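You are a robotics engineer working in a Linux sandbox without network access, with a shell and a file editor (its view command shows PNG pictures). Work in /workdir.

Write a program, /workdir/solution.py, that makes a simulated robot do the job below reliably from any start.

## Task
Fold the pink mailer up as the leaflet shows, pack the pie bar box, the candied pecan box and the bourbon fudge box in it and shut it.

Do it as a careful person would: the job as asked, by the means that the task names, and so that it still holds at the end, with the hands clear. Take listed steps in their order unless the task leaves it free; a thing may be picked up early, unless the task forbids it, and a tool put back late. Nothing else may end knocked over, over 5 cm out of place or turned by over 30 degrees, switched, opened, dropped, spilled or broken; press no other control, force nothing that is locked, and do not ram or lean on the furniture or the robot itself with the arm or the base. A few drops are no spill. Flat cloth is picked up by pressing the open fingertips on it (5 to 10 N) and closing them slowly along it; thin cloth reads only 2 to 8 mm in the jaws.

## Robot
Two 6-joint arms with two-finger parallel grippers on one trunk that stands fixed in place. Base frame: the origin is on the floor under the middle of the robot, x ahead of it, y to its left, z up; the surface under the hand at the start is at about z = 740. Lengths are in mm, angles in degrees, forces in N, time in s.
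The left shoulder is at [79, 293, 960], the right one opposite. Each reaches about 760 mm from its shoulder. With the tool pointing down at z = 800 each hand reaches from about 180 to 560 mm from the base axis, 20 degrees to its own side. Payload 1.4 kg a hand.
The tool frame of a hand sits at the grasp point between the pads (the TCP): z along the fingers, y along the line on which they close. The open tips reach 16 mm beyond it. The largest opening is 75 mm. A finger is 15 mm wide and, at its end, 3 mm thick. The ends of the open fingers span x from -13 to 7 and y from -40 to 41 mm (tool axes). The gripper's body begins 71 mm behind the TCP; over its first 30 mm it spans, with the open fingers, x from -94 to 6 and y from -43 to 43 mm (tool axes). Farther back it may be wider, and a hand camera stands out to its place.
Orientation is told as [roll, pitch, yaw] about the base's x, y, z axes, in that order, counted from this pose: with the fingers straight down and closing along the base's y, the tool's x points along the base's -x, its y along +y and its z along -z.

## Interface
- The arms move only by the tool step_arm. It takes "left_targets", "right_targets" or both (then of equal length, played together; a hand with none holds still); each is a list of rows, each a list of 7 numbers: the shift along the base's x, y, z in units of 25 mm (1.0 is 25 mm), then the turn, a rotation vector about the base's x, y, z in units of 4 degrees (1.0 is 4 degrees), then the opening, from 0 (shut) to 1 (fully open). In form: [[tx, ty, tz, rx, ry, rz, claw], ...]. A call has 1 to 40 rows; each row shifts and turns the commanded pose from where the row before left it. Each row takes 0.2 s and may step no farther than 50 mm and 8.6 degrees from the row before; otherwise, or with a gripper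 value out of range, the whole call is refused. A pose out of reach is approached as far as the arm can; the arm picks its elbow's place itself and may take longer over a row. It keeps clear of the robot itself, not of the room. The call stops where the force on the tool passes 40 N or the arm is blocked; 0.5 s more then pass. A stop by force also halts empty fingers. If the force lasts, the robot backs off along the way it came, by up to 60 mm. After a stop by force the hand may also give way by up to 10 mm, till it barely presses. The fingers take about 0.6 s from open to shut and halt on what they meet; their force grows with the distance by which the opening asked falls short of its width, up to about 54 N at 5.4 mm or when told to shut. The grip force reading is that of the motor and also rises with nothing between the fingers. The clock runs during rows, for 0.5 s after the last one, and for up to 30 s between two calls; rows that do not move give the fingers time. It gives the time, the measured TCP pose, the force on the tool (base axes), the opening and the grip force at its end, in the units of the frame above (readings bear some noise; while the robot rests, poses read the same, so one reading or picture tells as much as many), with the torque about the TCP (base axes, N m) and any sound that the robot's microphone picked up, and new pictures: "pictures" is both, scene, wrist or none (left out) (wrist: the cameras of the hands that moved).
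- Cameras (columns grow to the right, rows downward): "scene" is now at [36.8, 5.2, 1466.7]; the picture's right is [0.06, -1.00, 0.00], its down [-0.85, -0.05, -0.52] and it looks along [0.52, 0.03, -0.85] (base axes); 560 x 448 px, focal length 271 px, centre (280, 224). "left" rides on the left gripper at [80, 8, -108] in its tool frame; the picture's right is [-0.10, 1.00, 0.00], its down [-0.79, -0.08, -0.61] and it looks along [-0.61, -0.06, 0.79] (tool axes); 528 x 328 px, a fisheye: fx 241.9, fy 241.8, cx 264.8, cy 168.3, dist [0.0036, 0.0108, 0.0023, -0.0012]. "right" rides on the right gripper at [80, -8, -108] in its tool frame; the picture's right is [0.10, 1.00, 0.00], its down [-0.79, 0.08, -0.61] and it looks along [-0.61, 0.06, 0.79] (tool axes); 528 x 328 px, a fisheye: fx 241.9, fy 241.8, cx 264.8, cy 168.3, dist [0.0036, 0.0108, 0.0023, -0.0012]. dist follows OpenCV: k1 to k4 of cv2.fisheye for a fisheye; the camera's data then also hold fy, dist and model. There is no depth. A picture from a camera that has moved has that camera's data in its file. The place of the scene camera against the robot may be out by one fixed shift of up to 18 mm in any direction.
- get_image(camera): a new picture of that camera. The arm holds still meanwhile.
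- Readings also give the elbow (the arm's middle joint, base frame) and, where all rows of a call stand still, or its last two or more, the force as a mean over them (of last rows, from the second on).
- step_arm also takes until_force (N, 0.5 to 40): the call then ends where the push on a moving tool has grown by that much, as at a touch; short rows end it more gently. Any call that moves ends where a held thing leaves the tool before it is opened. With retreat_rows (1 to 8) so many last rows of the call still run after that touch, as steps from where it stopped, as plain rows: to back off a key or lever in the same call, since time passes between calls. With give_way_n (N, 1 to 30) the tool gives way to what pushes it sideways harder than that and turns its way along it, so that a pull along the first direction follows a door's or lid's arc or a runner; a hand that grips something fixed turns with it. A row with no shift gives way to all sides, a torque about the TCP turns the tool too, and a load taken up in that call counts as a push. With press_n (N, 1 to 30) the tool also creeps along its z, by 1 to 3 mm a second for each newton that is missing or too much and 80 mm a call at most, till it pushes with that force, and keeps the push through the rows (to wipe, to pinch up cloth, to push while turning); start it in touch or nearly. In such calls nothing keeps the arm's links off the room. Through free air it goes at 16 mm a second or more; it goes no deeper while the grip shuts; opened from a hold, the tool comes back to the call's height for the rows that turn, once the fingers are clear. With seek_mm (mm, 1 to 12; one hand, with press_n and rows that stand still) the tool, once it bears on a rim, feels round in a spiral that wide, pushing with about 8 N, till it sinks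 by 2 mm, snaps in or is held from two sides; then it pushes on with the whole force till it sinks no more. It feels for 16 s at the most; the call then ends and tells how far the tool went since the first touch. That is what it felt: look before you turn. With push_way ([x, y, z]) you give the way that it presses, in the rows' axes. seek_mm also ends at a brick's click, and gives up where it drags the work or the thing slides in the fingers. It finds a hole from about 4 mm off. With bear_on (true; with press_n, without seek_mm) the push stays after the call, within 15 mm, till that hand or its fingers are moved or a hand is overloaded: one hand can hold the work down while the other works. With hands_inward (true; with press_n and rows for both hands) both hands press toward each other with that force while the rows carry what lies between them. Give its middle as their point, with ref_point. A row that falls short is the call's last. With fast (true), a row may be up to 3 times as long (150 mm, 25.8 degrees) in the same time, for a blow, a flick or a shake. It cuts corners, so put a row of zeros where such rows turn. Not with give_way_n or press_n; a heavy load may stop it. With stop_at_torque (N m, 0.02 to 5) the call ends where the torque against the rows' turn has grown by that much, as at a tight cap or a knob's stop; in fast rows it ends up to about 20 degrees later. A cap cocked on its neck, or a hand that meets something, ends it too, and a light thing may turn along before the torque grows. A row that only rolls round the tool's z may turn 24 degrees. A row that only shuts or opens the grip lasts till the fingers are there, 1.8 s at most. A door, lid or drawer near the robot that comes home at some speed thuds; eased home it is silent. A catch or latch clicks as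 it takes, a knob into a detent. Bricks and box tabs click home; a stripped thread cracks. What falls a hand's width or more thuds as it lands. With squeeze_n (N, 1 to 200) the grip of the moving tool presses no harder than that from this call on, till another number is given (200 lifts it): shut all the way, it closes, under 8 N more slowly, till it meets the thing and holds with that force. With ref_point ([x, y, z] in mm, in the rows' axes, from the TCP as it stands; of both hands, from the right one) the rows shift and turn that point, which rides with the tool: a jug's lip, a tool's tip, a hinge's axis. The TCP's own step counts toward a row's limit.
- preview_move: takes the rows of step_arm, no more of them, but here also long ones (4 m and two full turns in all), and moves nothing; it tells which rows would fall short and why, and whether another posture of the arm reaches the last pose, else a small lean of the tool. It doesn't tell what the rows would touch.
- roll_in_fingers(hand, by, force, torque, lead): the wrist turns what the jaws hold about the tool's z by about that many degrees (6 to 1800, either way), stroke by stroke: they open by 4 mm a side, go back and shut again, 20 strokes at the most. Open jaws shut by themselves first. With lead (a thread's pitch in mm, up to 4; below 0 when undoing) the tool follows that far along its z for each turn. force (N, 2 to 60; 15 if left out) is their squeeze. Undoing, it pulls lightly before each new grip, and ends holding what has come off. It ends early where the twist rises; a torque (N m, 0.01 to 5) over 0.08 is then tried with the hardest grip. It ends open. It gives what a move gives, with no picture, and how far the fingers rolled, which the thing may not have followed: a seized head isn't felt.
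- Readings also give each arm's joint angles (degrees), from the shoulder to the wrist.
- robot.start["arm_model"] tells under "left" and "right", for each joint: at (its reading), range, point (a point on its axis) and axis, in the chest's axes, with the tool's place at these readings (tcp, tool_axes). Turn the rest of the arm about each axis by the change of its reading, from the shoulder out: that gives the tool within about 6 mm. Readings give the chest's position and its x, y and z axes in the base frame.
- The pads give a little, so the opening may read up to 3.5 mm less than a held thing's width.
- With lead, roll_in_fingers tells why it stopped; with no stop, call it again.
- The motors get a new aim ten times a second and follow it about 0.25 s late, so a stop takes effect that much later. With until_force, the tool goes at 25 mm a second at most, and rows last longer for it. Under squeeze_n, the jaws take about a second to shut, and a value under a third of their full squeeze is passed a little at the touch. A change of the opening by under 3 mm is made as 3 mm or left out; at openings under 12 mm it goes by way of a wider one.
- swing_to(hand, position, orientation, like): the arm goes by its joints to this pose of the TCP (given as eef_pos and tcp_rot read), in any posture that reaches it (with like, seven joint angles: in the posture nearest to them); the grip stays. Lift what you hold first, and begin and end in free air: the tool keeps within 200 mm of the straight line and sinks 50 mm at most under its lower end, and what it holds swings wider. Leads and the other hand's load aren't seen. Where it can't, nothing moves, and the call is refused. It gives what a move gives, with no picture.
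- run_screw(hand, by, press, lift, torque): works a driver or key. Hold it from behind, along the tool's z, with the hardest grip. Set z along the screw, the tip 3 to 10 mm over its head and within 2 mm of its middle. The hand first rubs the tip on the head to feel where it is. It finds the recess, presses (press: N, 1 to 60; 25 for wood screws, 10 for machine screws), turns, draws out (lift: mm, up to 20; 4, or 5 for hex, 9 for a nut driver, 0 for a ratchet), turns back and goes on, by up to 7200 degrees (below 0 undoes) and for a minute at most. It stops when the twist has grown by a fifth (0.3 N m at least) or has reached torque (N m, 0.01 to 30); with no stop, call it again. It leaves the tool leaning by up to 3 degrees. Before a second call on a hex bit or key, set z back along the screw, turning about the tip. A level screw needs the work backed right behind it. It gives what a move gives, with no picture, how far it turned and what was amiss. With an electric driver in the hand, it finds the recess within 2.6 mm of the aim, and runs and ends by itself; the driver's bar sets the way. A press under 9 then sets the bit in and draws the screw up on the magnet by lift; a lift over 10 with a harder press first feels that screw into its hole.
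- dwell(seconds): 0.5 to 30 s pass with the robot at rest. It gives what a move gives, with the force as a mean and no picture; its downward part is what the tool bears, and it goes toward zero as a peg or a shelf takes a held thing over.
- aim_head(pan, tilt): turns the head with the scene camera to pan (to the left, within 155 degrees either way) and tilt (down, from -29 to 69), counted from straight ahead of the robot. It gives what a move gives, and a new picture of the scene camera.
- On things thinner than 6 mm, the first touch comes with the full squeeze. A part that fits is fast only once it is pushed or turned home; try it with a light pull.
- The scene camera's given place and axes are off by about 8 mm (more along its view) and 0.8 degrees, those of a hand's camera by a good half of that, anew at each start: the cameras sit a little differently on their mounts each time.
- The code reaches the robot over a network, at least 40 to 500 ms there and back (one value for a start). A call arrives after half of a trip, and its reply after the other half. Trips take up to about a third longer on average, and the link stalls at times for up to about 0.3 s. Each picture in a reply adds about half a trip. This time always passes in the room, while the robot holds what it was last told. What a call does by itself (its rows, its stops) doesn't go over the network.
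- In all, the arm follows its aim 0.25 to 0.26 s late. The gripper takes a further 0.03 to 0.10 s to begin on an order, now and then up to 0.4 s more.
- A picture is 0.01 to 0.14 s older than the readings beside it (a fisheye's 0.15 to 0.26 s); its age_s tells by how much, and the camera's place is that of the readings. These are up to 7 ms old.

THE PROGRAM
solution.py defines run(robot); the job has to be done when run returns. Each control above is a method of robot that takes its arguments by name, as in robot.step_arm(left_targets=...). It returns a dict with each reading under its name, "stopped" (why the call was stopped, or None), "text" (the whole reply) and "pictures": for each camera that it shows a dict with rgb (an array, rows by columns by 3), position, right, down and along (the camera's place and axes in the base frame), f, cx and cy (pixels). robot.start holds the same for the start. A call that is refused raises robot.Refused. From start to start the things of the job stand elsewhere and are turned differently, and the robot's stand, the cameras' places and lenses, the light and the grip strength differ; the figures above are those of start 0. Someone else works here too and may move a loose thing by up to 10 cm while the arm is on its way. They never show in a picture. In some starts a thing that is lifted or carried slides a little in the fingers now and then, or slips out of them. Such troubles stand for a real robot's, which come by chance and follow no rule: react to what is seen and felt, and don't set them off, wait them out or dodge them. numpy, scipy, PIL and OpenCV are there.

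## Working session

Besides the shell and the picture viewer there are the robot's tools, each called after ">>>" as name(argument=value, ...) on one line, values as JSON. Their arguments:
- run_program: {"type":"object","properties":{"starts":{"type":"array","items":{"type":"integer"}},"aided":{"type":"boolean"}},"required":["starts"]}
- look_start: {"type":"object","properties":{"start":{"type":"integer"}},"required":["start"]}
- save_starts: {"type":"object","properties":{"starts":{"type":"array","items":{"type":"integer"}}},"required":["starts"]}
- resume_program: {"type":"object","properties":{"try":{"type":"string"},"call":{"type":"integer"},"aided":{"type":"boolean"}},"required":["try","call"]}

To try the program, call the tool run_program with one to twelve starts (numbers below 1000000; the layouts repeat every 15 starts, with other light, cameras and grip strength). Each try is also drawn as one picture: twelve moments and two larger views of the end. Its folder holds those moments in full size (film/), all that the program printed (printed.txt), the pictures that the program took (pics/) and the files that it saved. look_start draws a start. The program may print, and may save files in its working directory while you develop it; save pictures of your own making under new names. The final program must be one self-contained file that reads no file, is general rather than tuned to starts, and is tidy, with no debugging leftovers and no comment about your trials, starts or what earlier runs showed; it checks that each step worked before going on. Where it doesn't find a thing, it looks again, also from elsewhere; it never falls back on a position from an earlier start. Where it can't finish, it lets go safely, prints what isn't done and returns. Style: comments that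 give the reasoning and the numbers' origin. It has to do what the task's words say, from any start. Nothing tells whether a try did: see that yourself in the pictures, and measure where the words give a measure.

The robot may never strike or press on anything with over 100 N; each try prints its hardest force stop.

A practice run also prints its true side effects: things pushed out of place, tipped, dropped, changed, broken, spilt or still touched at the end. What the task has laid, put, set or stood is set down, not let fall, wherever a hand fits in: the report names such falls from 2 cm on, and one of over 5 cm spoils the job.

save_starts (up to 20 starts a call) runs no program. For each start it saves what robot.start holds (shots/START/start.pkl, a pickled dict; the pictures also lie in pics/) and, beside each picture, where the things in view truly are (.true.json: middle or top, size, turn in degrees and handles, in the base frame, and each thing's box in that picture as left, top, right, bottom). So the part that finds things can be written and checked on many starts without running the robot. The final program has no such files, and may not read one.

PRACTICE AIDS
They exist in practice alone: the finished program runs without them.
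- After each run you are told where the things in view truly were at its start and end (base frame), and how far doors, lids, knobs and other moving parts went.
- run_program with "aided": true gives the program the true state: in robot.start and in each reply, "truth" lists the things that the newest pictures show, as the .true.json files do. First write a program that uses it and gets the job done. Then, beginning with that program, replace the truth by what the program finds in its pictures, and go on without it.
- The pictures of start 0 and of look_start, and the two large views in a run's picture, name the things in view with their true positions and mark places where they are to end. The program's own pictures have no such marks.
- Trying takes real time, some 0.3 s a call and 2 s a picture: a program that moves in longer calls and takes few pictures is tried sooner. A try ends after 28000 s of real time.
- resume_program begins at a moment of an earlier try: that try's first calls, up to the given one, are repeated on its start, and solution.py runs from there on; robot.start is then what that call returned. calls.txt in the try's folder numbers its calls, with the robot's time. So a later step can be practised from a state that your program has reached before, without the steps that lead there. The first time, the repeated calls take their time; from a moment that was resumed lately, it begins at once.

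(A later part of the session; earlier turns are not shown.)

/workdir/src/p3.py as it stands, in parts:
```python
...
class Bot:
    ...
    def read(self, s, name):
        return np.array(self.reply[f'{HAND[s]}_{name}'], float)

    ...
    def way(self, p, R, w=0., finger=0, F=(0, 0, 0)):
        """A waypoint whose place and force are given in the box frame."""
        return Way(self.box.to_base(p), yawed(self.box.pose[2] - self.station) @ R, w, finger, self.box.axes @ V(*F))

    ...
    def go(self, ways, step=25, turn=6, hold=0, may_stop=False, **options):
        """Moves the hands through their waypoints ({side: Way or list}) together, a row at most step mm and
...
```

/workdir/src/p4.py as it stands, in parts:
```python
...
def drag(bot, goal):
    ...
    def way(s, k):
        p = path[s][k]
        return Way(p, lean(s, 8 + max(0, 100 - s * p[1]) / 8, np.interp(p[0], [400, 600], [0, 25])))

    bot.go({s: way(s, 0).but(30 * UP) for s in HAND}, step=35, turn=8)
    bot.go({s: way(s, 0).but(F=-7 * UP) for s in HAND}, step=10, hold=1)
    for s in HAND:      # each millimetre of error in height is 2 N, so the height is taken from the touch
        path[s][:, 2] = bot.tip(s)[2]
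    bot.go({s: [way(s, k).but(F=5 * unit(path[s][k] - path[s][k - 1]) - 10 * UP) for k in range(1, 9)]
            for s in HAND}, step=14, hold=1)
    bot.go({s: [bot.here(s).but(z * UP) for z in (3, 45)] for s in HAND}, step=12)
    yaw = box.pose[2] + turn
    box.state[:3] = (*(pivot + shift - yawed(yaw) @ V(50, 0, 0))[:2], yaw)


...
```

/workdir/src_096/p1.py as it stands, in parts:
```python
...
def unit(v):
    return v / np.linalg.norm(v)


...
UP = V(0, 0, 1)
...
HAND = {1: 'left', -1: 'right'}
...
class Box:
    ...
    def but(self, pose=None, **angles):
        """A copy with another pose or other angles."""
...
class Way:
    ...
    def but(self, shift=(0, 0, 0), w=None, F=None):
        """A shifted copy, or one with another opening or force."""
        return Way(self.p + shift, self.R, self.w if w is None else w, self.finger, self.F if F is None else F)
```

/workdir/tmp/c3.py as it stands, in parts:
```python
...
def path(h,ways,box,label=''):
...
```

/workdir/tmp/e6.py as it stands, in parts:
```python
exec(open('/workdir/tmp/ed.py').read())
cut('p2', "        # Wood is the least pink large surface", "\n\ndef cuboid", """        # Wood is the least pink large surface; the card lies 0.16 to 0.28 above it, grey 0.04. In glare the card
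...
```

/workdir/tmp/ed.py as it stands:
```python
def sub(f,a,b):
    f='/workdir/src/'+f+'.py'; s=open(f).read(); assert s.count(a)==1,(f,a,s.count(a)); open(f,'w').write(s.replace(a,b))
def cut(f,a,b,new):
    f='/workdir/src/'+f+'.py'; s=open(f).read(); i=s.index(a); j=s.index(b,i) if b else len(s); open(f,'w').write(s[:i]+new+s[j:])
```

```bash
cd /workdir && cat > tmp/e7.py <<'E'
exec(open('/workdir/tmp/ed.py').read())
sub('p4', """    bot.go({s: [way(s, k).but(F=5 * unit(path[s][k] - path[s][k - 1]) - 10 * UP) for k in range(1, 9)]
            for s in HAND}, step=14, hold=1)
""", """    bot.go({s: [way(s, k).but(F=5 * unit(path[s][k] - path[s][k - 1]) - 10 * UP) for k in range(1, 9)]
            for s in HAND}, step=14, hold=1, until_force=22)        # a tip that is pushed outward may dig in
""")
E
python3 tmp/e7.py; ./mk "CHEAT=False"
```

```text
(no output)
```

>>> run_program(starts=[230,227,218,235,236,237,238,239,240,241], aided=true)

```text
start 230: the program ran to its end; ended at 1121 s after 336 calls; force stops 0; side effects: none; picture: runs/098_start230/film.png
truly, at the start (base frame, mm): pink mailer middle [470.0, 65.0, 741.0], turned -56.0 degrees; pie bar box middle [444.0, 399.0, 750.0], turned -75.0 degrees; pink mailer inside top [474.0, 67.0, 743.0], turned -56.0 degrees; candied pecan box middle [618.0, 373.0, 750.0], turned 65.0 degrees; bourbon fudge box middle [423.0, -327.0, 750.0], turned -136.0 degrees; pink mailer front wall middle [391.0, 11.0, 741.0], turned to 0.0 degrees (shut 90.0, open 0.0); pink mailer left front ear middle [320.0, 118.0, 741.0], turned to -0.0 degrees (shut 90.0, open 0.0); pink mailer right front ear middle [464.0, -95.0, 741.0], turned to -0.0 degrees (shut 90.0, open 0.0); pink mailer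 left outer wall middle [395.0, 176.0, 741.0], turned to 0.0 degrees (shut 90.0, open 0.0); pink mailer left wall top middle [375.0, 205.0, 741.0], turned to 0.0 degrees (shut 90.0, open 0.0); pink mailer right outer wall middle [546.0, -47.0, 741.0], turned to 0.0 degrees (shut 90.0, open 0.0); pink mailer left inner wall middle [356.0, 234.0, 741.0], turned to 0.0 degrees (shut 90.0, open 0.0); pink mailer right wall top middle [566.0, -76.0, 741.0], turned to 0.0 degrees (shut 90.0, open 0.0); pink mailer right inner wall middle [585.0, -105.0, 741.0], turned to 0.0 degrees (shut 90.0, open 0.0); pink mailer back wall middle [550.0, 118.0, 741.0], turned to -0.0 degrees (shut 90.0, open 0.0); pink mailer left back ear middle [476.0, 224.0, 741.0], turned to 0.0 degrees (shut 90.0, open 0.0)
truly, at the end (base frame, mm): pink mailer front wall middle [398.0, 98.0, 773.0], turned to 89.2 degrees (shut 90.0, open 0.0); pink mailer tuck flap middle [399.0, 95.0, 772.0], turned to 88.7 degrees (shut 90.0, open 0.0); pink mailer lid middle [402.0, 33.0, 802.0], turned to 90.9 degrees (shut 90.0, open 0.0); pink mailer left wall top middle [502.0, 40.0, 805.0], turned to 83.6 degrees (shut 90.0, open 0.0); pink mailer right wall top middle [302.0, 27.0, 805.0], turned to 82.1 degrees (shut 90.0, open 0.0); pink mailer back wall middle [406.0, -30.0, 773.0], turned to 91.2 degrees (shut 90.0, open 0.0); pink mailer left inner wall middle [499.0, 39.0, 774.0], turned to 95.7 degrees (shut 90.0, open 0.0); pink mailer right inner wall middle [306.0, 28.0, 774.0], turned to 97.2 degrees (shut 90.0, open 0.0); pink mailer left outer wall middle [506.0, 40.0, 773.0], turned to 89.6 degrees (shut 90.0, open 0.0); pink mailer right outer wall middle [299.0, 27.0, 773.0], turned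 to 89.6 degrees (shut 90.0, open 0.0)
truly, parts that move: pink mailer front wall turns from 90 (shut) to 0 (open) degrees: 0 at the start, 0 to 154.2 on the way, 89.2 at the end; pink mailer left front ear turns from 90 (shut) to 0 (open) degrees: -0 at the start, -53.7 to 160.5 on the way, 89.6 at the end; pink mailer right front ear turns from 90 (shut) to 0 (open) degrees: -0 at the start, -53.7 to 165.7 on the way, 89.6 at the end; pink mailer left outer wall turns from 90 (shut) to 0 (open) degrees: 0 at the start, 0 to 90.4 on the way, 89.6 at the end; pink mailer left wall top turns from 90 (shut) to 0 (open) degrees: 0 at the start, -0.1 to 99.7 on the way, 83.6 at the end; pink mailer right outer wall turns from 90 (shut) to 0 (open) degrees: 0 at the start, 0 to 90.4 on the way, 89.6 at the end; pink mailer left inner wall turns from 90 (shut) to 0 (open) degrees: 0 at the start, 0 to 110.2 on the way, 95.7 at the end; pink mailer right wall top turns from 90 (shut) to 0 (open) degrees: 0 at the start, 0 to 99.4 on the way, 82.1 at the end
  ! 25 lower:1017 stopped in row 7 (right hand): the force on the tool changed by as much as was asked; the commanded 
  ! 278 lower:1017 stopped in row 8 (left hand): the force on the tool changed by as much as was asked; the commanded p
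  ! 290 lower:1017 stopped in row 8 (left hand): the force on the tool changed by as much as was asked; the commanded p
  ! 307 lower:1017 stopped in row 8 (right hand): the force on the tool changed by as much as was asked; the commanded

start 227: the program ran to its end; ended at 1058 s after 360 calls; force stops 0; side effects: none; picture: runs/098_start227/film.png
truly, at the start (base frame, mm): pink mailer middle [334.0, -128.0, 741.0], turned -79.0 degrees; pie bar box middle [298.0, 241.0, 750.0], turned -110.0 degrees; pink mailer inside top [338.0, -127.0, 743.0], turned -79.0 degrees; candied pecan box middle [446.0, 277.0, 750.0], turned 151.0 degrees; bourbon fudge box middle [596.0, -369.0, 750.0], turned 130.0 degrees; pink mailer right outer wall middle [359.0, -260.0, 741.0], turned to 0.0 degrees (shut 90.0, open 0.0); pink mailer right front ear middle [265.0, -271.0, 741.0], turned to -0.0 degrees (shut 90.0, open 0.0); pink mailer right wall top middle [365.0, -295.0, 741.0], turned to 0.0 degrees (shut 90.0, open 0.0); pink mailer front wall middle [241.0, -145.0, 741.0], turned to 0.0 degrees (shut 90.0, open 0.0); pink mailer right inner wall middle [372.0, -328.0, 741.0], turned to 0.0 degrees (shut 90.0, open 0.0); pink mailer right back ear middle [450.0, -237.0, 741.0], turned to 0.0 degrees (shut 90.0, open 0.0); pink mailer back wall middle [428.0, -110.0, 741.0], turned to -0.0 degrees (shut 90.0, open 0.0); pink mailer left inner wall middle [297.0, 73.0, 741.0], turned to 0.0 degrees (shut 90.0, open 0.0); pink mailer left wall top middle [303.0, 39.0, 741.0], turned to 0.0 degrees (shut 90.0, open 0.0); pink mailer left outer wall middle [310.0, 5.0, 741.0], turned to 0.0 degrees (shut 90.0, open 0.0); pink mailer left front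 ear middle [218.0, -18.0, 741.0], turned to -0.0 degrees (shut 90.0, open 0.0)
truly, at the end (base frame, mm): pink mailer front wall middle [387.0, 103.0, 773.0], turned to 89.2 degrees (shut 90.0, open 0.0); pink mailer lid middle [393.0, 39.0, 802.0], turned to 90.9 degrees (shut 90.0, open 0.0); pink mailer left wall top middle [492.0, 48.0, 805.0], turned to 82.5 degrees (shut 90.0, open 0.0); pink mailer right wall top middle [293.0, 30.0, 805.0], turned to 81.8 degrees (shut 90.0, open 0.0); pink mailer back wall middle [398.0, -24.0, 773.0], turned to 91.2 degrees (shut 90.0, open 0.0); pink mailer right lid wing middle [303.0, 31.0, 779.0], turned to 95.0 degrees (shut 90.0, open 0.0); pink mailer left inner wall middle [489.0, 48.0, 774.0], turned to 96.8 degrees (shut 90.0, open 0.0); pink mailer left outer wall middle [496.0, 49.0, 773.0], turned to 89.6 degrees (shut 90.0, open 0.0); pink mailer right inner wall middle [297.0, 30.0, 774.0], turned to 97.4 degrees (shut 90.0, open 0.0); pink mailer right outer wall middle [289.0, 30.0, 773.0], turned to 89.6 degrees (shut 90.0, open 0.0)
truly, parts that move: pink mailer right outer wall turns from 90 (shut) to 0 (open) degrees: 0 at the start, -0.1 to 90.4 on the way, 89.6 at the end; pink mailer right front ear turns from 90 (shut) to 0 (open) degrees: -0 at the start, -67.6 to 165.9 on the way, 89.6 at the end; pink mailer right wall top turns from 90 (shut) to 0 (open) degrees: 0 at the start, 0 to 99.2 on the way, 81.8 at the end; pink mailer front wall turns from 90 (shut) to 0 (open) degrees: 0 at the start, 0 to 159 on the way, 89.2 at the end; pink mailer right inner wall turns from 90 (shut) to 0 (open) degrees: 0 at the start, 0 to 110.1 on the way, 97.4 at the end; pink mailer right back ear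 turns from 90 (shut) to 0 (open) degrees: 0 at the start, -57.6 to 156.2 on the way, 90 at the end; pink mailer back wall turns from 90 (shut) to 0 (open) degrees: -0 at the start, -0.7 to 156.3 on the way, 91.2 at the end; pink mailer left inner wall turns from 90 (shut) to 0 (open) degrees: 0 at the start, -0.1 to 108.4 on the way, 96.8 at the end
  ! 36 lower:1017 stopped in row 8 (left hand): the force on the tool changed by as much as was asked; the commanded p
  ! 57 drag:1119 stopped in row 28 (left hand): the force on the tool changed by as much as was asked; the commanded 
  FAILED 57 drag[] FAILED stopped in row 28 (left hand): the force on the tool changed by as muc
  ! 302 lower:1017 stopped in row 8 (left hand): the force on the tool changed by as much as was asked; the commanded p
  ! 314 lower:1017 stopped in row 8 (left hand): the force on the tool changed by as much as was asked; the commanded p
  ! 331 lower:1017 stopped in row 8 (right hand): the force on the tool changed by as much as was asked; the commanded

start 218: the program ran to its end; ended at 1067 s after 380 calls; force stops 0; side effects: none; picture: runs/098_start218/film.png
truly, at the start (base frame, mm): pink mailer middle [437.0, -52.0, 741.0], turned -42.0 degrees; pie bar box middle [237.0, 274.0, 750.0], turned 157.0 degrees; pink mailer inside top [440.0, -49.0, 743.0], turned -42.0 degrees; candied pecan box middle [506.0, 309.0, 750.0], turned 3.0 degrees; bourbon fudge box middle [277.0, -392.0, 750.0], turned -134.0 degrees; pink mailer left inner wall middle [285.0, 84.0, 741.0], turned to 0.0 degrees (shut 90.0, open 0.0); pink mailer left wall top middle [310.0, 61.0, 741.0], turned to 0.0 degrees (shut 90.0, open 0.0); pink mailer left outer wall middle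 [336.0, 38.0, 741.0], turned to 0.0 degrees (shut 90.0, open 0.0); pink mailer left back ear middle [404.0, 104.0, 741.0], turned to 0.0 degrees (shut 90.0, open 0.0); pink mailer left front ear middle [278.0, -37.0, 741.0], turned to -0.0 degrees (shut 90.0, open 0.0); pink mailer left lid wing middle [478.0, 167.0, 741.0], turned to 0.0 degrees (shut 90.0, open 0.0); pink mailer front wall middle [374.0, -123.0, 741.0], turned to 0.0 degrees (shut 90.0, open 0.0); pink mailer back wall middle [501.0, 19.0, 741.0], turned to -0.0 degrees (shut 90.0, open 0.0); pink mailer right front ear middle [470.0, -208.0, 741.0], turned to -0.0 degrees (shut 90.0, open 0.0); pink mailer lid middle [563.0, 89.0, 741.0], turned to 0.0 degrees (shut 90.0, open 0.0); pink mailer right outer wall middle [538.0, -142.0, 741.0], turned to 0.0 degrees (shut 90.0, open 0.0)
truly, at the end (base frame, mm): pink mailer front wall middle [390.0, 99.0, 773.0], turned to 89.2 degrees (shut 90.0, open 0.0); pink mailer tuck flap middle [391.0, 96.0, 772.0], turned to 88.7 degrees (shut 90.0, open 0.0); pink mailer lid middle [395.0, 34.0, 802.0], turned to 90.9 degrees (shut 90.0, open 0.0); pink mailer left wall top middle [495.0, 42.0, 805.0], turned to 82.3 degrees (shut 90.0, open 0.0); pink mailer right wall top middle [296.0, 27.0, 805.0], turned to 82.6 degrees (shut 90.0, open 0.0); pink mailer back wall middle [400.0, -29.0, 773.0], turned to 91.2 degrees (shut 90.0, open 0.0); pink mailer right lid wing middle [306.0, 28.0, 779.0], turned to 94.9 degrees (shut 90.0, open 0.0); pink mailer left inner wall middle [491.0, 42.0, 774.0], turned to 97.0 degrees (shut 90.0, open 0.0); pink mailer right inner wall middle [299.0, 27.0, 774.0], turned to 96.7 degrees (shut 90.0, open 0.0); pink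 mailer left outer wall middle [499.0, 43.0, 773.0], turned to 89.6 degrees (shut 90.0, open 0.0); pink mailer right outer wall middle [292.0, 27.0, 773.0], turned to 89.6 degrees (shut 90.0, open 0.0)
truly, parts that move: pink mailer left inner wall turns from 90 (shut) to 0 (open) degrees: 0 at the start, 0 to 111.9 on the way, 97 at the end; pink mailer left wall top turns from 90 (shut) to 0 (open) degrees: 0 at the start, -0.1 to 99.6 on the way, 82.3 at the end; pink mailer left outer wall turns from 90 (shut) to 0 (open) degrees: 0 at the start, 0 to 90.4 on the way, 89.6 at the end; pink mailer left back ear turns from 90 (shut) to 0 (open) degrees: 0 at the start, -56.1 to 154.9 on the way, 89.6 at the end; pink mailer left front ear turns from 90 (shut) to 0 (open) degrees: -0 at the start, -68.6 to 165.1 on the way, 89.6 at the end; pink mailer left lid wing turns from 90 (shut) to 0 (open) degrees: 0 at the start, -4.4 to 172 on the way, 95.1 at the end; pink mailer front wall turns from 90 (shut) to 0 (open) degrees: 0 at the start, 0 to 159.6 on the way, 89.2 at the end; pink mailer back wall turns from 90 (shut) to 0 (open) degrees: -0 at the start, -2.5 to 155.8 on the way, 91.2 at the end
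  ! 25 lower:1017 stopped in row 8 (right hand): the force on the tool changed by as much as was asked; the commanded 
  ! 36 lower:1017 stopped in row 8 (left hand): the force on the tool changed by as much as was asked; the commanded p
  ! 56 drag:1119 stopped in row 14 (right hand): the force on the tool changed by as much as was asked; the commanded
  FAILED 56 drag[] FAILED stopped in row 14 (right hand): the force on the tool changed by as mu
  ! 67 drag:1119 stopped in row 16 (right hand): the force on the tool changed by as much as was asked; the commanded
  FAILED 67 drag[] FAILED stopped in row 16 (right hand): the force on the tool changed by as mu
  ! 321 lower:1017 stopped in row 8 (left hand): the force on the tool changed by as much as was asked; the commanded p
  ! 335 lower:1017 stopped in row 8 (left hand): the force on the tool changed by as much as was asked; the commanded p
  ! 351 lower:1017 stopped in row 8 (right hand): the force on the tool changed by as much as was asked; the commanded

start 235: the program ran to its end; ended at 972 s after 340 calls; force stops 0; side effects: none; picture: runs/098_start235/film.png
truly, at the start (base frame, mm): pink mailer middle [403.0, 2.0, 741.0], turned -95.0 degrees; pie bar box middle [452.0, 451.0, 750.0], turned -39.0 degrees; pink mailer inside top [407.0, 2.0, 743.0], turned -95.0 degrees; candied pecan box middle [526.0, 282.0, 750.0], turned -170.0 degrees; bourbon fudge box middle [488.0, -385.0, 750.0], turned -78.0 degrees; pink mailer left front ear middle [321.0, 139.0, 741.0], turned to -0.0 degrees (shut 90.0, open 0.0); pink mailer left inner wall middle [421.0, 205.0, 741.0], turned to 0.0 degrees (shut 90.0, open 0.0); pink mailer left wall top middle [418.0, 171.0, 741.0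], turned to 0.0 degrees (shut 90.0, open 0.0); pink mailer left outer wall middle [415.0, 137.0, 741.0], turned to 0.0 degrees (shut 90.0, open 0.0); pink mailer right front ear middle [297.0, -117.0, 741.0], turned to -0.0 degrees (shut 90.0, open 0.0); pink mailer front wall middle [308.0, 11.0, 741.0], turned to 0.0 degrees (shut 90.0, open 0.0); pink mailer left back ear middle [508.0, 121.0, 741.0], turned to 0.0 degrees (shut 90.0, open 0.0); pink mailer right outer wall middle [390.0, -132.0, 741.0], turned to 0.0 degrees (shut 90.0, open 0.0); pink mailer right wall top middle [387.0, -167.0, 741.0], turned to 0.0 degrees (shut 90.0, open 0.0); pink mailer right inner wall middle [384.0, -201.0, 741.0], turned to 0.0 degrees (shut 90.0, open 0.0); pink mailer back wall middle [498.0, -7.0, 741.0], turned to -0.0 degrees (shut 90.0, open 0.0)
truly, at the end (base frame, mm): pink mailer front wall middle [398.0, 104.0, 773.0], turned to 89.3 degrees (shut 90.0, open 0.0); pink mailer lid middle [404.0, 39.0, 802.0], turned to 91.0 degrees (shut 90.0, open 0.0); pink mailer left wall top middle [503.0, 49.0, 805.0], turned to 85.2 degrees (shut 90.0, open 0.0); pink mailer right wall top middle [304.0, 30.0, 805.0], turned to 85.5 degrees (shut 90.0, open 0.0); pink mailer back wall middle [410.0, -24.0, 773.0], turned to 91.1 degrees (shut 90.0, open 0.0); pink mailer left inner wall middle [500.0, 49.0, 774.0], turned to 94.2 degrees (shut 90.0, open 0.0); pink mailer right inner wall middle [308.0, 31.0, 774.0], turned to 93.8 degrees (shut 90.0, open 0.0); pink mailer left outer wall middle [507.0, 49.0, 773.0], turned to 89.6 degrees (shut 90.0, open 0.0); pink mailer right outer wall middle [301.0, 30.0, 773.0], turned to 89.6 degrees (shut 90.0, open 0.0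)
truly, parts that move: pink mailer left front ear turns from 90 (shut) to 0 (open) degrees: -0 at the start, -67.7 to 165.9 on the way, 89.6 at the end; pink mailer left inner wall turns from 90 (shut) to 0 (open) degrees: 0 at the start, 0 to 109.5 on the way, 94.2 at the end; pink mailer left wall top turns from 90 (shut) to 0 (open) degrees: 0 at the start, 0 to 99.2 on the way, 85.2 at the end; pink mailer left outer wall turns from 90 (shut) to 0 (open) degrees: 0 at the start, 0 to 90.4 on the way, 89.6 at the end; pink mailer right front ear turns from 90 (shut) to 0 (open) degrees: -0 at the start, -67.7 to 166.4 on the way, 89.6 at the end; pink mailer front wall turns from 90 (shut) to 0 (open) degrees: 0 at the start, 0 to 159.6 on the way, 89.3 at the end; pink mailer left back ear turns from 90 (shut) to 0 (open) degrees: 0 at the start, -58.9 to 158.3 on the way, 89.8 at the end; pink mailer right outer wall turns from 90 (shut) to 0 (open) degrees: 0 at the start, -0.2 to 90.4 on the way, 89.6 at the end
  ! 25 lower:1017 stopped in row 8 (right hand): the force on the tool changed by as much as was asked; the commanded 
  ! 45 drag:1119 stopped in row 21 (right hand): the force on the tool changed by as much as was asked; the commanded
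  FAILED 45 drag[] FAILED stopped in row 21 (right hand): the force on the tool changed by as mu
  ! 282 lower:1017 stopped in row 8 (left hand): the force on the tool changed by as much as was asked; the commanded p
  ! 294 lower:1017 stopped in row 8 (left hand): the force on the tool changed by as much as was asked; the commanded p
  ! 312 lower:1017 stopped in row 8 (right hand): the force on the tool changed by as much as was asked; the commanded

start 236: the program ran to its end; ended at 1081 s after 325 calls; force stops 0; side effects: none; picture: runs/098_start236/film.png
truly, at the start (base frame, mm): pink mailer middle [459.0, 104.0, 741.0], turned -45.0 degrees; pie bar box middle [402.0, 491.0, 750.0], turned 166.0 degrees; pink mailer inside top [462.0, 106.0, 743.0], turned -45.0 degrees; candied pecan box middle [571.0, 464.0, 750.0], turned 81.0 degrees; bourbon fudge box middle [499.0, -405.0, 750.0], turned 1.0 degrees; pink mailer left wall top middle [339.0, 224.0, 741.0], turned to 0.0 degrees (shut 90.0, open 0.0); pink mailer left inner wall middle [315.0, 248.0, 741.0], turned to 0.0 degrees (shut 90.0, open 0.0); pink mailer left outer wall middle [364.0, 199.0, 741.0], turned to 0.0 degrees (shut 90.0, open 0.0); pink mailer left front ear middle [302.0, 128.0, 741.0], turned to -0.0 degrees (shut 90.0, open 0.0); pink mailer left back ear middle [435.0, 261.0, 741.0], turned to 0.0 degrees (shut 90.0, open 0.0); pink mailer front wall middle [392.0, 36.0, 741.0], turned to 0.0 degrees (shut 90.0, open 0.0); pink mailer right front ear middle [483.0, -54.0, 741.0], turned to -0.0 degrees (shut 90.0, open 0.0); pink mailer back wall middle [527.0, 171.0, 741.0], turned to -0.0 degrees (shut 90.0, open 0.0); pink mailer left lid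 wing middle [513.0, 320.0, 741.0], turned to 0.0 degrees (shut 90.0, open 0.0); pink mailer lid middle [593.0, 237.0, 741.0], turned to 0.0 degrees (shut 90.0, open 0.0); pink mailer right outer wall middle [554.0, 8.0, 741.0], turned to 0.0 degrees (shut 90.0, open 0.0)
truly, at the end (base frame, mm): pink mailer front wall middle [394.0, 106.0, 773.0], turned to 89.2 degrees (shut 90.0, open 0.0); pink mailer tuck flap middle [394.0, 103.0, 772.0], turned to 88.6 degrees (shut 90.0, open 0.0); pink mailer lid middle [401.0, 42.0, 802.0], turned to 91.0 degrees (shut 90.0, open 0.0); pink mailer left wall top middle [500.0, 53.0, 805.0], turned to 84.8 degrees (shut 90.0, open 0.0); pink mailer right wall top middle [301.0, 31.0, 805.0], turned to 84.3 degrees (shut 90.0, open 0.0); pink mailer back wall middle [408.0, -21.0, 773.0], turned to 91.1 degrees (shut 90.0, open 0.0); pink mailer right lid wing middle [311.0, 32.0, 779.0], turned to 95.0 degrees (shut 90.0, open 0.0); pink mailer left inner wall middle [497.0, 53.0, 774.0], turned to 94.6 degrees (shut 90.0, open 0.0); pink mailer left outer wall middle [504.0, 54.0, 773.0], turned to 89.6 degrees (shut 90.0, open 0.0); pink mailer right inner wall middle [305.0, 31.0, 774.0], turned to 95.0 degrees (shut 90.0, open 0.0); pink mailer right outer wall middle [298.0, 31.0, 773.0], turned to 89.6 degrees (shut 90.0, open 0.0)
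truly, parts that move: pink mailer left wall top turns from 90 (shut) to 0 (open) degrees: 0 at the start, 0 to 99.6 on the way, 84.8 at the end; pink mailer left inner wall turns from 90 (shut) to 0 (open) degrees: 0 at the start, -0.1 to 107.5 on the way, 94.6 at the end; pink mailer left outer wall turns from 90 (shut) to 0 (open) degrees: 0 at the start, 0 to 90.4 on the way, 89.6 at the end; pink mailer left front ear turns from 90 (shut) to 0 (open) degrees: -0 at the start, -69.4 to 165.6 on the way, 89.6 at the end; pink mailer left back ear turns from 90 (shut) to 0 (open) degrees: 0 at the start, -54.6 to 153.7 on the way, 89.6 at the end; pink mailer front wall turns from 90 (shut) to 0 (open) degrees: 0 at the start, -0.1 to 159.6 on the way, 89.2 at the end; pink mailer right front ear turns from 90 (shut) to 0 (open) degrees: -0 at the start, -69.4 to 166.2 on the way, 89.6 at the end; pink mailer back wall turns from 90 (shut) to 0 (open) degrees: -0 at the start, -0.7 to 155.3 on the way, 91.1 at the end
  ! 25 lower:1017 stopped in row 7 (right hand): the force on the tool changed by as much as was asked; the commanded 
  ! 268 lower:1017 stopped in row 8 (left hand): the force on the tool changed by as much as was asked; the commanded p
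  ! 280 lower:1017 stopped in row 8 (left hand): the force on the tool changed by as much as was asked; the commanded p
  ! 296 lower:1017 stopped in row 8 (right hand): the force on the tool changed by as much as was asked; the commanded

start 237: the program ran to its end; ended at 1136 s after 404 calls; force stops 0; side effects: none; picture: runs/098_start237/film.png
truly, at the start (base frame, mm): pink mailer middle [363.0, -15.0, 741.0], turned -134.0 degrees; pie bar box middle [307.0, 307.0, 750.0], turned -144.0 degrees; pink mailer inside top [366.0, -18.0, 743.0], turned -134.0 degrees; candied pecan box middle [537.0, 256.0, 750.0], turned 6.0 degrees; bourbon fudge box middle [426.0, -349.0, 750.0], turned 167.0 degrees; pink mailer left front ear middle [384.0, 143.0, 741.0], turned to -0.0 degrees (shut 90.0, open 0.0); pink mailer right outer wall middle [270.0, -113.0, 741.0], turned to 0.0 degrees (shut 90.0, open 0.0); pink mailer right wall top middle [246.0, -138.0, 741.0], turned to 0.0 degrees (shut 90.0, open 0.0); pink mailer right back ear middle [343.0, -173.0, 741.0], turned to 0.0 degrees (shut 90.0, open 0.0); pink mailer left outer wall middle [456.0, 83.0, 741.0], turned to 0.0 degrees (shut 90.0, open 0.0); pink mailer front wall middle [294.0, 51.0, 741.0], turned to 0.0 degrees (shut 90.0, open 0.0); pink mailer left wall top middle [480.0, 108.0, 741.0], turned to 0.0 degrees (shut 90.0, open 0.0); pink mailer right inner wall middle [222.0, -163.0, 741.0], turned to 0.0 degrees (shut 90.0, open 0.0); pink mailer back wall middle [433.0, -81.0, 741.0], turned to -0.0 degrees (shut 90.0, open 0.0); pink mailer left inner wall middle [504.0, 133.0, 741.0], turned to 0.0 degrees (shut 90.0, open 0.0); pink mailer right front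 ear middle [206.0, -43.0, 741.0], turned to -0.0 degrees (shut 90.0, open 0.0)
truly, at the end (base frame, mm): pink mailer middle [380.0, -6.0, 741.0], turned -91.0 degrees; pie bar box middle [379.0, 409.0, 750.0], turned -91.0 degrees; pink mailer inside top [384.0, -6.0, 743.0], turned -91.0 degrees; candied pecan box middle [498.0, 412.0, 750.0], turned 89.0 degrees; bourbon fudge box middle [374.0, -415.0, 750.0], turned -90.0 degrees; pink mailer right lid wing middle [449.0, -97.0, 872.0], turned to 94.9 degrees (shut 90.0, open 0.0); pink mailer left lid wing middle [452.0, 83.0, 872.0], turned to 95.1 degrees (shut 90.0, open 0.0); pink mailer right wall top middle [378.0, -106.0, 805.0], turned to 82.9 degrees (shut 90.0, open 0.0); pink mailer left wall top middle [382.0, 94.0, 805.0], turned to 83.3 degrees (shut 90.0, open 0.0); pink mailer right outer wall middle [378.0, -109.0, 773.0], turned to 89.6 degrees (shut 90.0, open 0.0); pink mailer right inner wall middle [379.0, -102.0, 774.0], turned to 96.4 degrees (shut 90.0, open 0.0); pink mailer left outer wall middle [382.0, 98.0, 773.0], turned to 89.6 degrees (shut 90.0, open 0.0); pink mailer left inner wall middle [382.0, 91.0, 774.0], turned to 96.0 degrees (shut 90.0, open 0.0); pink mailer tuck flap middle [488.0, -8.0, 944.0], turned to 44.5 degrees (shut 90.0, open 0.0); pink mailer lid middle [471.0, -7.0, 861.0], turned to -23.8 degrees (shut 90.0, open 0.0); pink mailer back wall middle [445.0, -7.0, 773.0], turned to 89.2 degrees (shut 90.0, open 0.0)
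truly, parts that move: pink mailer left front ear turns from 90 (shut) to 0 (open) degrees: -0 at the start, -68.7 to 165.2 on the way, 89.6 at the end; pink mailer right outer wall turns from 90 (shut) to 0 (open) degrees: 0 at the start, -0.1 to 90.4 on the way, 89.6 at the end; pink mailer right wall top turns from 90 (shut) to 0 (open) degrees: 0 at the start, -1.2 to 99.7 on the way, 82.9 at the end; pink mailer right back ear turns from 90 (shut) to 0 (open) degrees: 0 at the start, -66.2 to 156.8 on the way, 89.8 at the end; pink mailer left outer wall turns from 90 (shut) to 0 (open) degrees: 0 at the start, -0.1 to 90.4 on the way, 89.6 at the end; pink mailer front wall turns from 90 (shut) to 0 (open) degrees: 0 at the start, 0 to 159.6 on the way, 90.2 at the end; pink mailer left wall top turns from 90 (shut) to 0 (open) degrees: 0 at the start, 0 to 99.7 on the way, 83.3 at the end; pink mailer right inner wall turns from 90 (shut) to 0 (open) degrees: 0 at the start, -0.1 to 110 on the way, 96.4 at the end
  ! 29 lower:1017 stopped in row 8 (right hand): the force on the tool changed by as much as was asked; the commanded 
  ! 44 lower:1017 stopped in row 8 (left hand): the force on the tool changed by as much as was asked; the commanded p
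  ! 63 lower:1017 stopped in row 4 (left hand): the force on the tool changed by as much as was asked; the commanded p
  FAILED 327 pack['pie bar'] FAILED the pie bar box is not to be seen
  FAILED 341 pack['pie bar'] FAILED the pie bar box is not to be seen
  FAILED 363 pack['pie bar'] FAILED the pie bar box is not to be seen
  FAILED 376 pack['pie bar'] FAILED the pie bar box is not to be seen
  FAILED 389 pack['pie bar'] FAILED the pie bar box is not to be seen
  FAILED 402 pack['pie bar'] FAILED the pie bar box is not to be seen
Not done: packing the pie bar box, packing the candied pecan box, packing the bourbon fudge box, shutting the lid (pack pie bar did not work).

start 238: the program ran to its end; ended at 1071 s after 380 calls; force stops 0; side effects: none; picture: runs/098_start238/film.png
truly, at the start (base frame, mm): pink mailer middle [452.0, 54.0, 741.0], turned -124.0 degrees; pie bar box middle [409.0, 417.0, 750.0], turned 73.0 degrees; pink mailer inside top [456.0, 51.0, 743.0], turned -124.0 degrees; candied pecan box middle [692.0, 342.0, 750.0], turned 9.0 degrees; bourbon fudge box middle [503.0, -201.0, 750.0], turned 48.0 degrees; pink mailer right front ear middle [302.0, 0.0, 741.0], turned to -0.0 degrees (shut 90.0, open 0.0); pink mailer right wall top middle [357.0, -87.0, 741.0], turned to 0.0 degrees (shut 90.0, open 0.0); pink mailer right inner wall middle [338.0, -115.0, 741.0], turned to 0.0 degrees (shut 90.0, open 0.0); pink mailer right outer wall middle [377.0, -58.0, 741.0], turned to 0.0 degrees (shut 90.0, open 0.0); pink mailer front wall middle [373.0, 107.0, 741.0], turned to 0.0 degrees (shut 90.0, open 0.0); pink mailer left front ear middle [446.0, 213.0, 741.0], turned to -0.0 degrees (shut 90.0, open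 0.0); pink mailer right back ear middle [458.0, -106.0, 741.0], turned to 0.0 degrees (shut 90.0, open 0.0); pink mailer left outer wall middle [528.0, 165.0, 741.0], turned to 0.0 degrees (shut 90.0, open 0.0); pink mailer left wall top middle [548.0, 194.0, 741.0], turned to 0.0 degrees (shut 90.0, open 0.0); pink mailer left inner wall middle [567.0, 223.0, 741.0], turned to 0.0 degrees (shut 90.0, open 0.0); pink mailer back wall middle [531.0, 0.0, 741.0], turned to -0.0 degrees (shut 90.0, open 0.0)
truly, at the end (base frame, mm): pink mailer middle [391.0, 3.0, 741.0], turned -92.0 degrees; pie bar box middle [390.0, 32.0, 753.0], turned 89.0 degrees; pink mailer inside top [395.0, 3.0, 743.0], turned -92.0 degrees; candied pecan box middle [758.0, 327.0, 750.0], turned 6.0 degrees; bourbon fudge box middle [392.0, -408.0, 750.0], turned 91.0 degrees; pink mailer right lid wing middle [458.0, -90.0, 872.0], turned to 94.6 degrees (shut 90.0, open 0.0); pink mailer left lid wing middle [465.0, 90.0, 872.0], turned to 94.9 degrees (shut 90.0, open 0.0); pink mailer right wall top middle [387.0, -97.0, 805.0], turned to 84.3 degrees (shut 90.0, open 0.0); pink mailer left wall top middle [395.0, 103.0, 805.0], turned to 83.1 degrees (shut 90.0, open 0.0); pink mailer right outer wall middle [387.0, -101.0, 773.0], turned to 89.6 degrees (shut 90.0, open 0.0); pink mailer right inner wall middle [387.0, -94.0, 774.0], turned to 95.0 degrees (shut 90.0, open 0.0); pink mailer left outer wall middle [395.0, 106.0, 773.0], turned to 89.6 degrees (shut 90.0, open 0.0); pink mailer left inner wall middle [395.0, 99.0, 774.0], turned to 96.2 degrees (shut 90.0, open 0.0); pink mailer tuck flap middle [499.0, -1.0, 945.0], turned to 41.1 degrees (shut 90.0, open 0.0); pink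 mailer lid middle [482.0, -1.0, 861.0], turned to -23.5 degrees (shut 90.0, open 0.0); pink mailer back wall middle [456.0, 0.0, 773.0], turned to 89.1 degrees (shut 90.0, open 0.0)
truly, parts that move: pink mailer right front ear turns from 90 (shut) to 0 (open) degrees: -0 at the start, -68.8 to 165.7 on the way, 89.6 at the end; pink mailer right wall top turns from 90 (shut) to 0 (open) degrees: 0 at the start, -0.1 to 98.6 on the way, 84.3 at the end; pink mailer right inner wall turns from 90 (shut) to 0 (open) degrees: 0 at the start, 0 to 110.5 on the way, 95 at the end; pink mailer right outer wall turns from 90 (shut) to 0 (open) degrees: 0 at the start, -0.1 to 90.4 on the way, 89.6 at the end; pink mailer front wall turns from 90 (shut) to 0 (open) degrees: 0 at the start, 0 to 159.4 on the way, 89.9 at the end; pink mailer left front ear turns from 90 (shut) to 0 (open) degrees: -0 at the start, -68.8 to 166.8 on the way, 89.6 at the end; pink mailer right back ear turns from 90 (shut) to 0 (open) degrees: 0 at the start, -44.8 to 153 on the way, 89.9 at the end; pink mailer left outer wall turns from 90 (shut) to 0 (open) degrees: 0 at the start, -0.1 to 90.4 on the way, 89.6 at the end
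  ! 39 lower:1017 stopped in row 8 (right hand): the force on the tool changed by as much as was asked; the commanded 
  ! 297 lower:1017 stopped in row 8 (left hand): the force on the tool changed by as much as was asked; the commanded p
  FAILED 312 pack['candied pecan'] FAILED the candied pecan box is not to be seen
  FAILED 325 pack['candied pecan'] FAILED the candied pecan box is not to be seen
  FAILED 338 pack['candied pecan'] FAILED the candied pecan box is not to be seen
  FAILED 352 pack['candied pecan'] FAILED the candied pecan box is not to be seen
  FAILED 365 pack['candied pecan'] FAILED the candied pecan box is not to be seen
  FAILED 379 pack['candied pecan'] FAILED the candied pecan box is not to be seen
Not done: packing the candied pecan box, packing the bourbon fudge box, shutting the lid (pack candied pecan did not work).

start 239: the program ran to its end; ended at 743 s after 227 calls; force stops 0; side effects: none; picture: runs/098_start239/film.png
truly, at the start (base frame, mm): pink mailer middle [513.0, -52.0, 741.0], turned 9.0 degrees; pie bar box middle [312.0, 320.0, 750.0], turned 22.0 degrees; pink mailer inside top [513.0, -48.0, 743.0], turned 9.0 degrees; candied pecan box middle [497.0, 393.0, 750.0], turned -5.0 degrees; bourbon fudge box middle [377.0, -222.0, 750.0], turned 52.0 degrees; pink mailer left inner wall middle [312.0, -83.0, 741.0], turned to 0.0 degrees (shut 90.0, open 0.0); pink mailer left wall top middle [346.0, -78.0, 741.0], turned to 0.0 degrees (shut 90.0, open 0.0); pink mailer left lid wing middle [370.0, 119.0, 741.0], turned to 0.0 degrees (shut 90.0, open 0.0); pink mailer left outer wall middle [380.0, -72.0, 741.0], turned to 0.0 degrees (shut 90.0, open 0.0); pink mailer left front ear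 middle [401.0, -164.0, 741.0], turned to -0.0 degrees (shut 90.0, open 0.0); pink mailer tuck flap middle [471.0, 225.0, 741.0], turned to -0.0 degrees (shut 90.0, open 0.0); pink mailer left back ear middle [372.0, 22.0, 741.0], turned to 0.0 degrees (shut 90.0, open 0.0); pink mailer lid middle [485.0, 136.0, 741.0], turned to 0.0 degrees (shut 90.0, open 0.0); pink mailer back wall middle [499.0, 43.0, 741.0], turned to -0.0 degrees (shut 90.0, open 0.0); pink mailer front wall middle [528.0, -146.0, 741.0], turned to 0.0 degrees (shut 90.0, open 0.0); pink mailer right lid wing middle [599.0, 155.0, 741.0], turned to 0.0 degrees (shut 90.0, open 0.0)
truly, at the end (base frame, mm): pink mailer middle [460.0, -13.0, 741.0], turned -96.0 degrees; pie bar box middle [372.0, 406.0, 750.0], turned 88.0 degrees; pink mailer inside top [464.0, -13.0, 743.0], turned -96.0 degrees; candied pecan box middle [497.0, 393.0, 750.0], turned -5.0 degrees; bourbon fudge box middle [382.0, -425.0, 750.0], turned 89.0 degrees; pink mailer right lid wing middle [529.0, -136.0, 867.0], turned to -1.1 degrees (shut 90.0, open 0.0); pink mailer left lid wing middle [552.0, 94.0, 867.0], turned to -1.1 degrees (shut 90.0, open 0.0); pink mailer right inner wall middle [440.0, -216.0, 742.0], turned to -0.0 degrees (shut 90.0, open 0.0); pink mailer right front ear middle [363.0, -126.0, 769.0], turned to -37.3 degrees (shut 90.0, open 0.0); pink mailer left inner wall middle [480.0, 191.0, 742.0], turned to 0.1 degrees (shut 90.0, open 0.0); pink mailer right wall top middle [443.0, -182.0, 742.0], turned to 0.2 degrees (shut 90.0, open 0.0); pink mailer left front ear middle [430.0, 92.0, 775.0], turned to 88.2 degrees (shut 90.0, open 0.0); pink mailer left wall top middle [477.0, 156.0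, 742.0], turned to -0.1 degrees (shut 90.0, open 0.0); pink mailer right outer wall middle [447.0, -147.0, 742.0], turned to 0.1 degrees (shut 90.0, open 0.0); pink mailer left outer wall middle [473.0, 122.0, 742.0], turned to 0.0 degrees (shut 90.0, open 0.0); pink mailer right back ear middle [528.0, -145.0, 770.0], turned to -28.7 degrees (shut 90.0, open 0.0)
truly, parts that move: pink mailer left inner wall turns from 90 (shut) to 0 (open) degrees: 0 at the start, 0 to 0.1 on the way, 0.1 at the end; pink mailer left wall top turns from 90 (shut) to 0 (open) degrees: 0 at the start, -0.1 to 0 on the way, -0.1 at the end; pink mailer left lid wing turns from 90 (shut) to 0 (open) degrees: 0 at the start, -6.1 to 0.3 on the way, -1.1 at the end; pink mailer left outer wall turns from 90 (shut) to 0 (open) degrees: 0 at the start, -0.1 to 0.9 on the way, 0 at the end; pink mailer left front ear turns from 90 (shut) to 0 (open) degrees: -0 at the start, -68.1 to 165.8 on the way, 88.2 at the end; pink mailer tuck flap turns from 90 (shut) to 0 (open) degrees: -0 at the start, -0 to 108.5 on the way, 53.9 at the end; pink mailer left back ear turns from 90 (shut) to 0 (open) degrees: 0 at the start, -60.7 to 0.2 on the way, -29.3 at the end; pink mailer lid turns from 90 (shut) to 0 (open) degrees: 0 at the start, -21 to 29 on the way, -1.9 at the end
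  ! 36 lower:1017 stopped in row 8 (right hand): the force on the tool changed by as much as was asked; the commanded 
  ! 45 drag:1119 stopped in row 21 (left hand): the force on the tool changed by as much as was asked; the commanded 
  FAILED 45 drag[] FAILED stopped in row 21 (left hand): the force on the tool changed by as muc
  ! 57 drag:1119 stopped in row 17 (right hand): the force on the tool changed by as much as was asked; the commanded
  FAILED 57 drag[] FAILED stopped in row 17 (right hand): the force on the tool changed by as mu
  ! 68 drag:1119 stopped in row 23 (left hand): the force on the tool changed by as much as was asked; the commanded 
  FAILED 68 drag[] FAILED stopped in row 23 (left hand): the force on the tool changed by as muc
  ! 80 drag:1119 stopped in row 13 (left hand): the force on the tool changed by as much as was asked; the commanded 
  FAILED 80 drag[] FAILED stopped in row 13 (left hand): the force on the tool changed by as muc
Not done: folding the mailer, packing the pie bar box, packing the candied pecan box, packing the bourbon fudge box, shutting the lid (fold_ear 1 1 did not work).

start 240: the program ran to its end; ended at 1292 s after 457 calls; force stops 0; side effects: none; picture: runs/098_start240/film.png
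truly, at the start (base frame, mm): pink mailer middle [470.0, 28.0, 741.0], turned 126.0 degrees; pie bar box middle [590.0, 273.0, 750.0], turned -43.0 degrees; pink mailer inside top [467.0, 26.0, 743.0], turned 126.0 degrees; candied pecan box middle [342.0, 393.0, 750.0], turned -176.0 degrees; bourbon fudge box middle [421.0, -357.0, 750.0], turned -54.0 degrees; pink mailer lid middle [317.0, -83.0, 741.0], turned to 0.0 degrees (shut 90.0, open 0.0); pink mailer right lid wing middle [248.0, 10.0, 741.0], turned to 0.0 degrees (shut 90.0, open 0.0); pink mailer tuck flap middle [244.0, -136.0, 741.0], turned to -0.0 degrees (shut 90.0, open 0.0); pink mailer right inner wall middle [351.0, 194.0, 741.0], turned to 0.0 degrees (shut 90.0, open 0.0); pink mailer right wall top middle [371.0, 166.0, 741.0], turned to 0.0 degrees (shut 90.0, open 0.0); pink mailer back wall middle [393.0, -28.0, 741.0], turned to -0.0 degrees (shut 90.0, open 0.0); pink mailer right back ear middle [319.0, 77.0, 741.0], turned to 0.0 degrees (shut 90.0, open 0.0); pink mailer right outer wall middle [392.0, 138.0, 741.0], turned to 0.0 degrees (shut 90.0, open 0.0); pink mailer left lid wing middle [383.0, -177.0, 741.0], turned to 0.0 degrees (shut 90.0, open 0.0); pink mailer right front ear middle [472.0, 187.0, 741.0], turned to -0.0 degrees (shut 90.0, open 0.0); pink mailer left back ear middle [469.0, -131.0, 741.0], turned to 0.0 degrees (shut 90.0, open 0.0)
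truly, at the end (base frame, mm): pink mailer front wall middle [399.0, 93.0, 773.0], turned to 89.2 degrees (shut 90.0, open 0.0); pink mailer lid middle [403.0, 29.0, 802.0], turned to 90.9 degrees (shut 90.0, open 0.0); pink mailer left wall top middle [503.0, 35.0, 804.0], turned to 92.7 degrees (shut 90.0, open 0.0); pink mailer right wall top middle [303.0, 23.0, 805.0], turned to 82.1 degrees (shut 90.0, open 0.0); pink mailer back wall middle [407.0, -34.0, 773.0], turned to 91.2 degrees (shut 90.0, open 0.0); pink mailer right lid wing middle [313.0, 24.0, 779.0], turned to 94.2 degrees (shut 90.0, open 0.0); pink mailer left inner wall middle [499.0, 35.0, 773.0], turned to 86.7 degrees (shut 90.0, open 0.0); pink mailer right inner wall middle [307.0, 23.0, 774.0], turned to 97.2 degrees (shut 90.0, open 0.0); pink mailer left outer wall middle [507.0, 35.0, 773.0], turned to 89.6 degrees (shut 90.0, open 0.0); pink mailer right outer wall middle [300.0, 23.0, 773.0], turned to 89.6 degrees (shut 90.0, open 0.0); leaflet middle [799.0, 112.0, 873.0], turned -77.0 degrees
truly, parts that move: pink mailer lid turns from 90 (shut) to 0 (open) degrees: 0 at the start, -50.6 to 90.9 on the way, 90.9 at the end; pink mailer right lid wing turns from 90 (shut) to 0 (open) degrees: 0 at the start, -1.1 to 172 on the way, 94.2 at the end; pink mailer tuck flap turns from 90 (shut) to 0 (open) degrees: -0 at the start, -0 to 113 on the way, 88.7 at the end; pink mailer right inner wall turns from 90 (shut) to 0 (open) degrees: 0 at the start, 0 to 110.2 on the way, 97.2 at the end; pink mailer right wall top turns from 90 (shut) to 0 (open) degrees: 0 at the start, -0.1 to 99.1 on the way, 82.1 at the end; pink mailer back wall turns from 90 (shut) to 0 (open) degrees: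 -0 at the start, -0.8 to 154.1 on the way, 91.2 at the end; pink mailer right back ear turns from 90 (shut) to 0 (open) degrees: 0 at the start, -50.2 to 157.3 on the way, 89.9 at the end; pink mailer right outer wall turns from 90 (shut) to 0 (open) degrees: 0 at the start, -0.1 to 90.4 on the way, 89.6 at the end
  ! 25 lower:1017 stopped in row 8 (right hand): the force on the tool changed by as much as was asked; the commanded 
  FAILED 35 park['pie bar'] FAILED the good is not in the hand, or it met something
  ! 50 lower:1017 stopped in row 8 (left hand): the force on the tool changed by as much as was asked; the commanded p
  FAILED 289 pack['pie bar'] FAILED the pie bar box is not where it was
  ! 304 lower:1017 stopped in row 3 (left hand): the force on the tool changed by as much as was asked; the commanded p
  ! 306 lower:1017 stopped in row 3 (left hand): the force on the tool changed by as much as was asked; the commanded p
  ! 308 lower:1017 stopped in row 3 (left hand): the force on the tool changed by as much as was asked; the commanded p
  FAILED 312 pack['pie bar'] FAILED the good came down on something
  ! 336 lower:1017 stopped in row 3 (left hand): the force on the tool changed by as much as was asked; the commanded p
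  ! 338 lower:1017 stopped in row 3 (left hand): the force on the tool changed by as much as was asked; the commanded p
  ! 340 lower:1017 stopped in row 3 (left hand): the force on the tool changed by as much as was asked; the commanded p
  FAILED 344 pack['pie bar'] FAILED the good came down on something
  ! 367 lower:1017 stopped in row 3 (left hand): the force on the tool changed by as much as was asked; the commanded p
  ! 369 lower:1017 stopped in row 3 (left hand): the force on the tool changed by as much as was asked; the commanded p
  ! 371 lower:1017 stopped in row 3 (left hand): the force on the tool changed by as much as was asked; the commanded p
  FAILED 375 pack['pie bar'] FAILED the good came down on something
  ! 398 lower:1017 stopped in row 8 (left hand): the force on the tool changed by as much as was asked; the commanded p
  ! 410 lower:1017 stopped in row 8 (left hand): the force on the tool changed by as much as was asked; the commanded p
  ! 427 lower:1017 stopped in row 8 (right hand): the force on the tool changed by as much as was asked; the commanded

start 241: the program ran to its end; ended at 991 s after 337 calls; force stops 0; side effects: none; picture: runs/098_start241/film.png
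truly, at the start (base frame, mm): pink mailer middle [386.0, 111.0, 741.0], turned -154.0 degrees; pie bar box middle [444.0, 466.0, 750.0], turned -123.0 degrees; pink mailer inside top [388.0, 107.0, 743.0], turned -154.0 degrees; candied pecan box middle [369.0, 318.0, 750.0], turned 156.0 degrees; bourbon fudge box middle [318.0, -193.0, 750.0], turned 99.0 degrees; pink mailer right back ear middle [311.0, -30.0, 741.0], turned to 0.0 degrees (shut 90.0, open 0.0); pink mailer right wall top middle [233.0, 37.0, 741.0], turned to -0.0 degrees (shut 90.0, open 0.0); pink mailer right outer wall middle [264.0, 52.0, 741.0], turned to -0.0 degrees (shut 90.0, open 0.0); pink mailer right inner wall middle [202.0, 23.0, 741.0], turned to -0.0 degrees (shut 90.0, open 0.0); pink mailer right lid wing middle [364.0, -111.0, 741.0], turned to 0.0 degrees (shut 90.0, open 0.0); pink mailer back wall middle [427.0, 24.0, 741.0], turned to -0.0 degrees (shut 90.0, open 0.0); pink mailer right front ear middle [229.0, 140.0, 741.0], turned to -0.0 degrees (shut 90.0, open 0.0); pink mailer front wall middle [345.0, 197.0, 741.0], turned to 0.0 degrees (shut 90.0, open 0.0); pink mailer lid middle [468.0, -60.0, 741.0], turned to -0.0 degrees (shut 90.0, open 0.0); pink mailer left front ear middle [461.0, 251.0, 741.0], turned to -0.0 degrees (shut 90.0, open 0.0); pink mailer tuck flap middle [507.0, -142.0, 741.0], turned to -0.0 degrees (shut 90.0, open 0.0)
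truly, at the end (base frame, mm): pink mailer front wall middle [401.0, 97.0, 773.0], turned to 89.2 degrees (shut 90.0, open 0.0); pink mailer tuck flap middle [401.0, 94.0, 772.0], turned to 88.7 degrees (shut 90.0, open 0.0); pink mailer lid middle [405.0, 33.0, 802.0], turned to 90.9 degrees (shut 90.0, open 0.0); pink mailer left wall top middle [505.0, 40.0, 805.0], turned to 81.7 degrees (shut 90.0, open 0.0); pink mailer right wall top middle [306.0, 25.0, 805.0], turned to 83.1 degrees (shut 90.0, open 0.0); pink mailer back wall middle [410.0, -30.0, 773.0], turned to 91.2 degrees (shut 90.0, open 0.0); pink mailer left inner wall middle [502.0, 40.0, 774.0], turned to 97.5 degrees (shut 90.0, open 0.0); pink mailer left outer wall middle [509.0, 41.0, 773.0], turned to 89.6 degrees (shut 90.0, open 0.0); pink mailer right inner wall middle [309.0, 26.0, 774.0], turned to 96.2 degrees (shut 90.0, open 0.0); pink mailer right outer wall middle [302.0, 25.0, 773.0], turned to 89.6 degrees (shut 90.0, open 0.0)
truly, parts that move: pink mailer right back ear turns from 90 (shut) to 0 (open) degrees: 0 at the start, -42.8 to 154.9 on the way, 89.6 at the end; pink mailer right wall top turns from 90 (shut) to 0 (open) degrees: -0 at the start, -0.1 to 98.9 on the way, 83.1 at the end; pink mailer right outer wall turns from 90 (shut) to 0 (open) degrees: -0 at the start, -0.1 to 90.5 on the way, 89.6 at the end; pink mailer right inner wall turns from 90 (shut) to 0 (open) degrees: -0 at the start, -0 to 110 on the way, 96.2 at the end; pink mailer right lid wing turns from 90 (shut) to 0 (open) degrees: 0 at the start, 0 to 172 on the way, 94.9 at the end; pink mailer back wall turns from 90 (shut) to 0 (open) degrees: -0 at the start, -0.7 to 152.2 on the way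, 91.2 at the end; pink mailer right front ear turns from 90 (shut) to 0 (open) degrees: -0 at the start, -68.4 to 166.9 on the way, 89.6 at the end; pink mailer front wall turns from 90 (shut) to 0 (open) degrees: 0 at the start, 0 to 159.2 on the way, 89.2 at the end
  ! 25 lower:1017 stopped in row 8 (left hand): the force on the tool changed by as much as was asked; the commanded p
  ! 36 lower:1017 stopped in row 8 (right hand): the force on the tool changed by as much as was asked; the commanded 
  ! 277 lower:1017 stopped in row 8 (left hand): the force on the tool changed by as much as was asked; the commanded p
  ! 309 lower:1017 stopped in row 8 (right hand): the force on the tool changed by as much as was asked; the commanded
```

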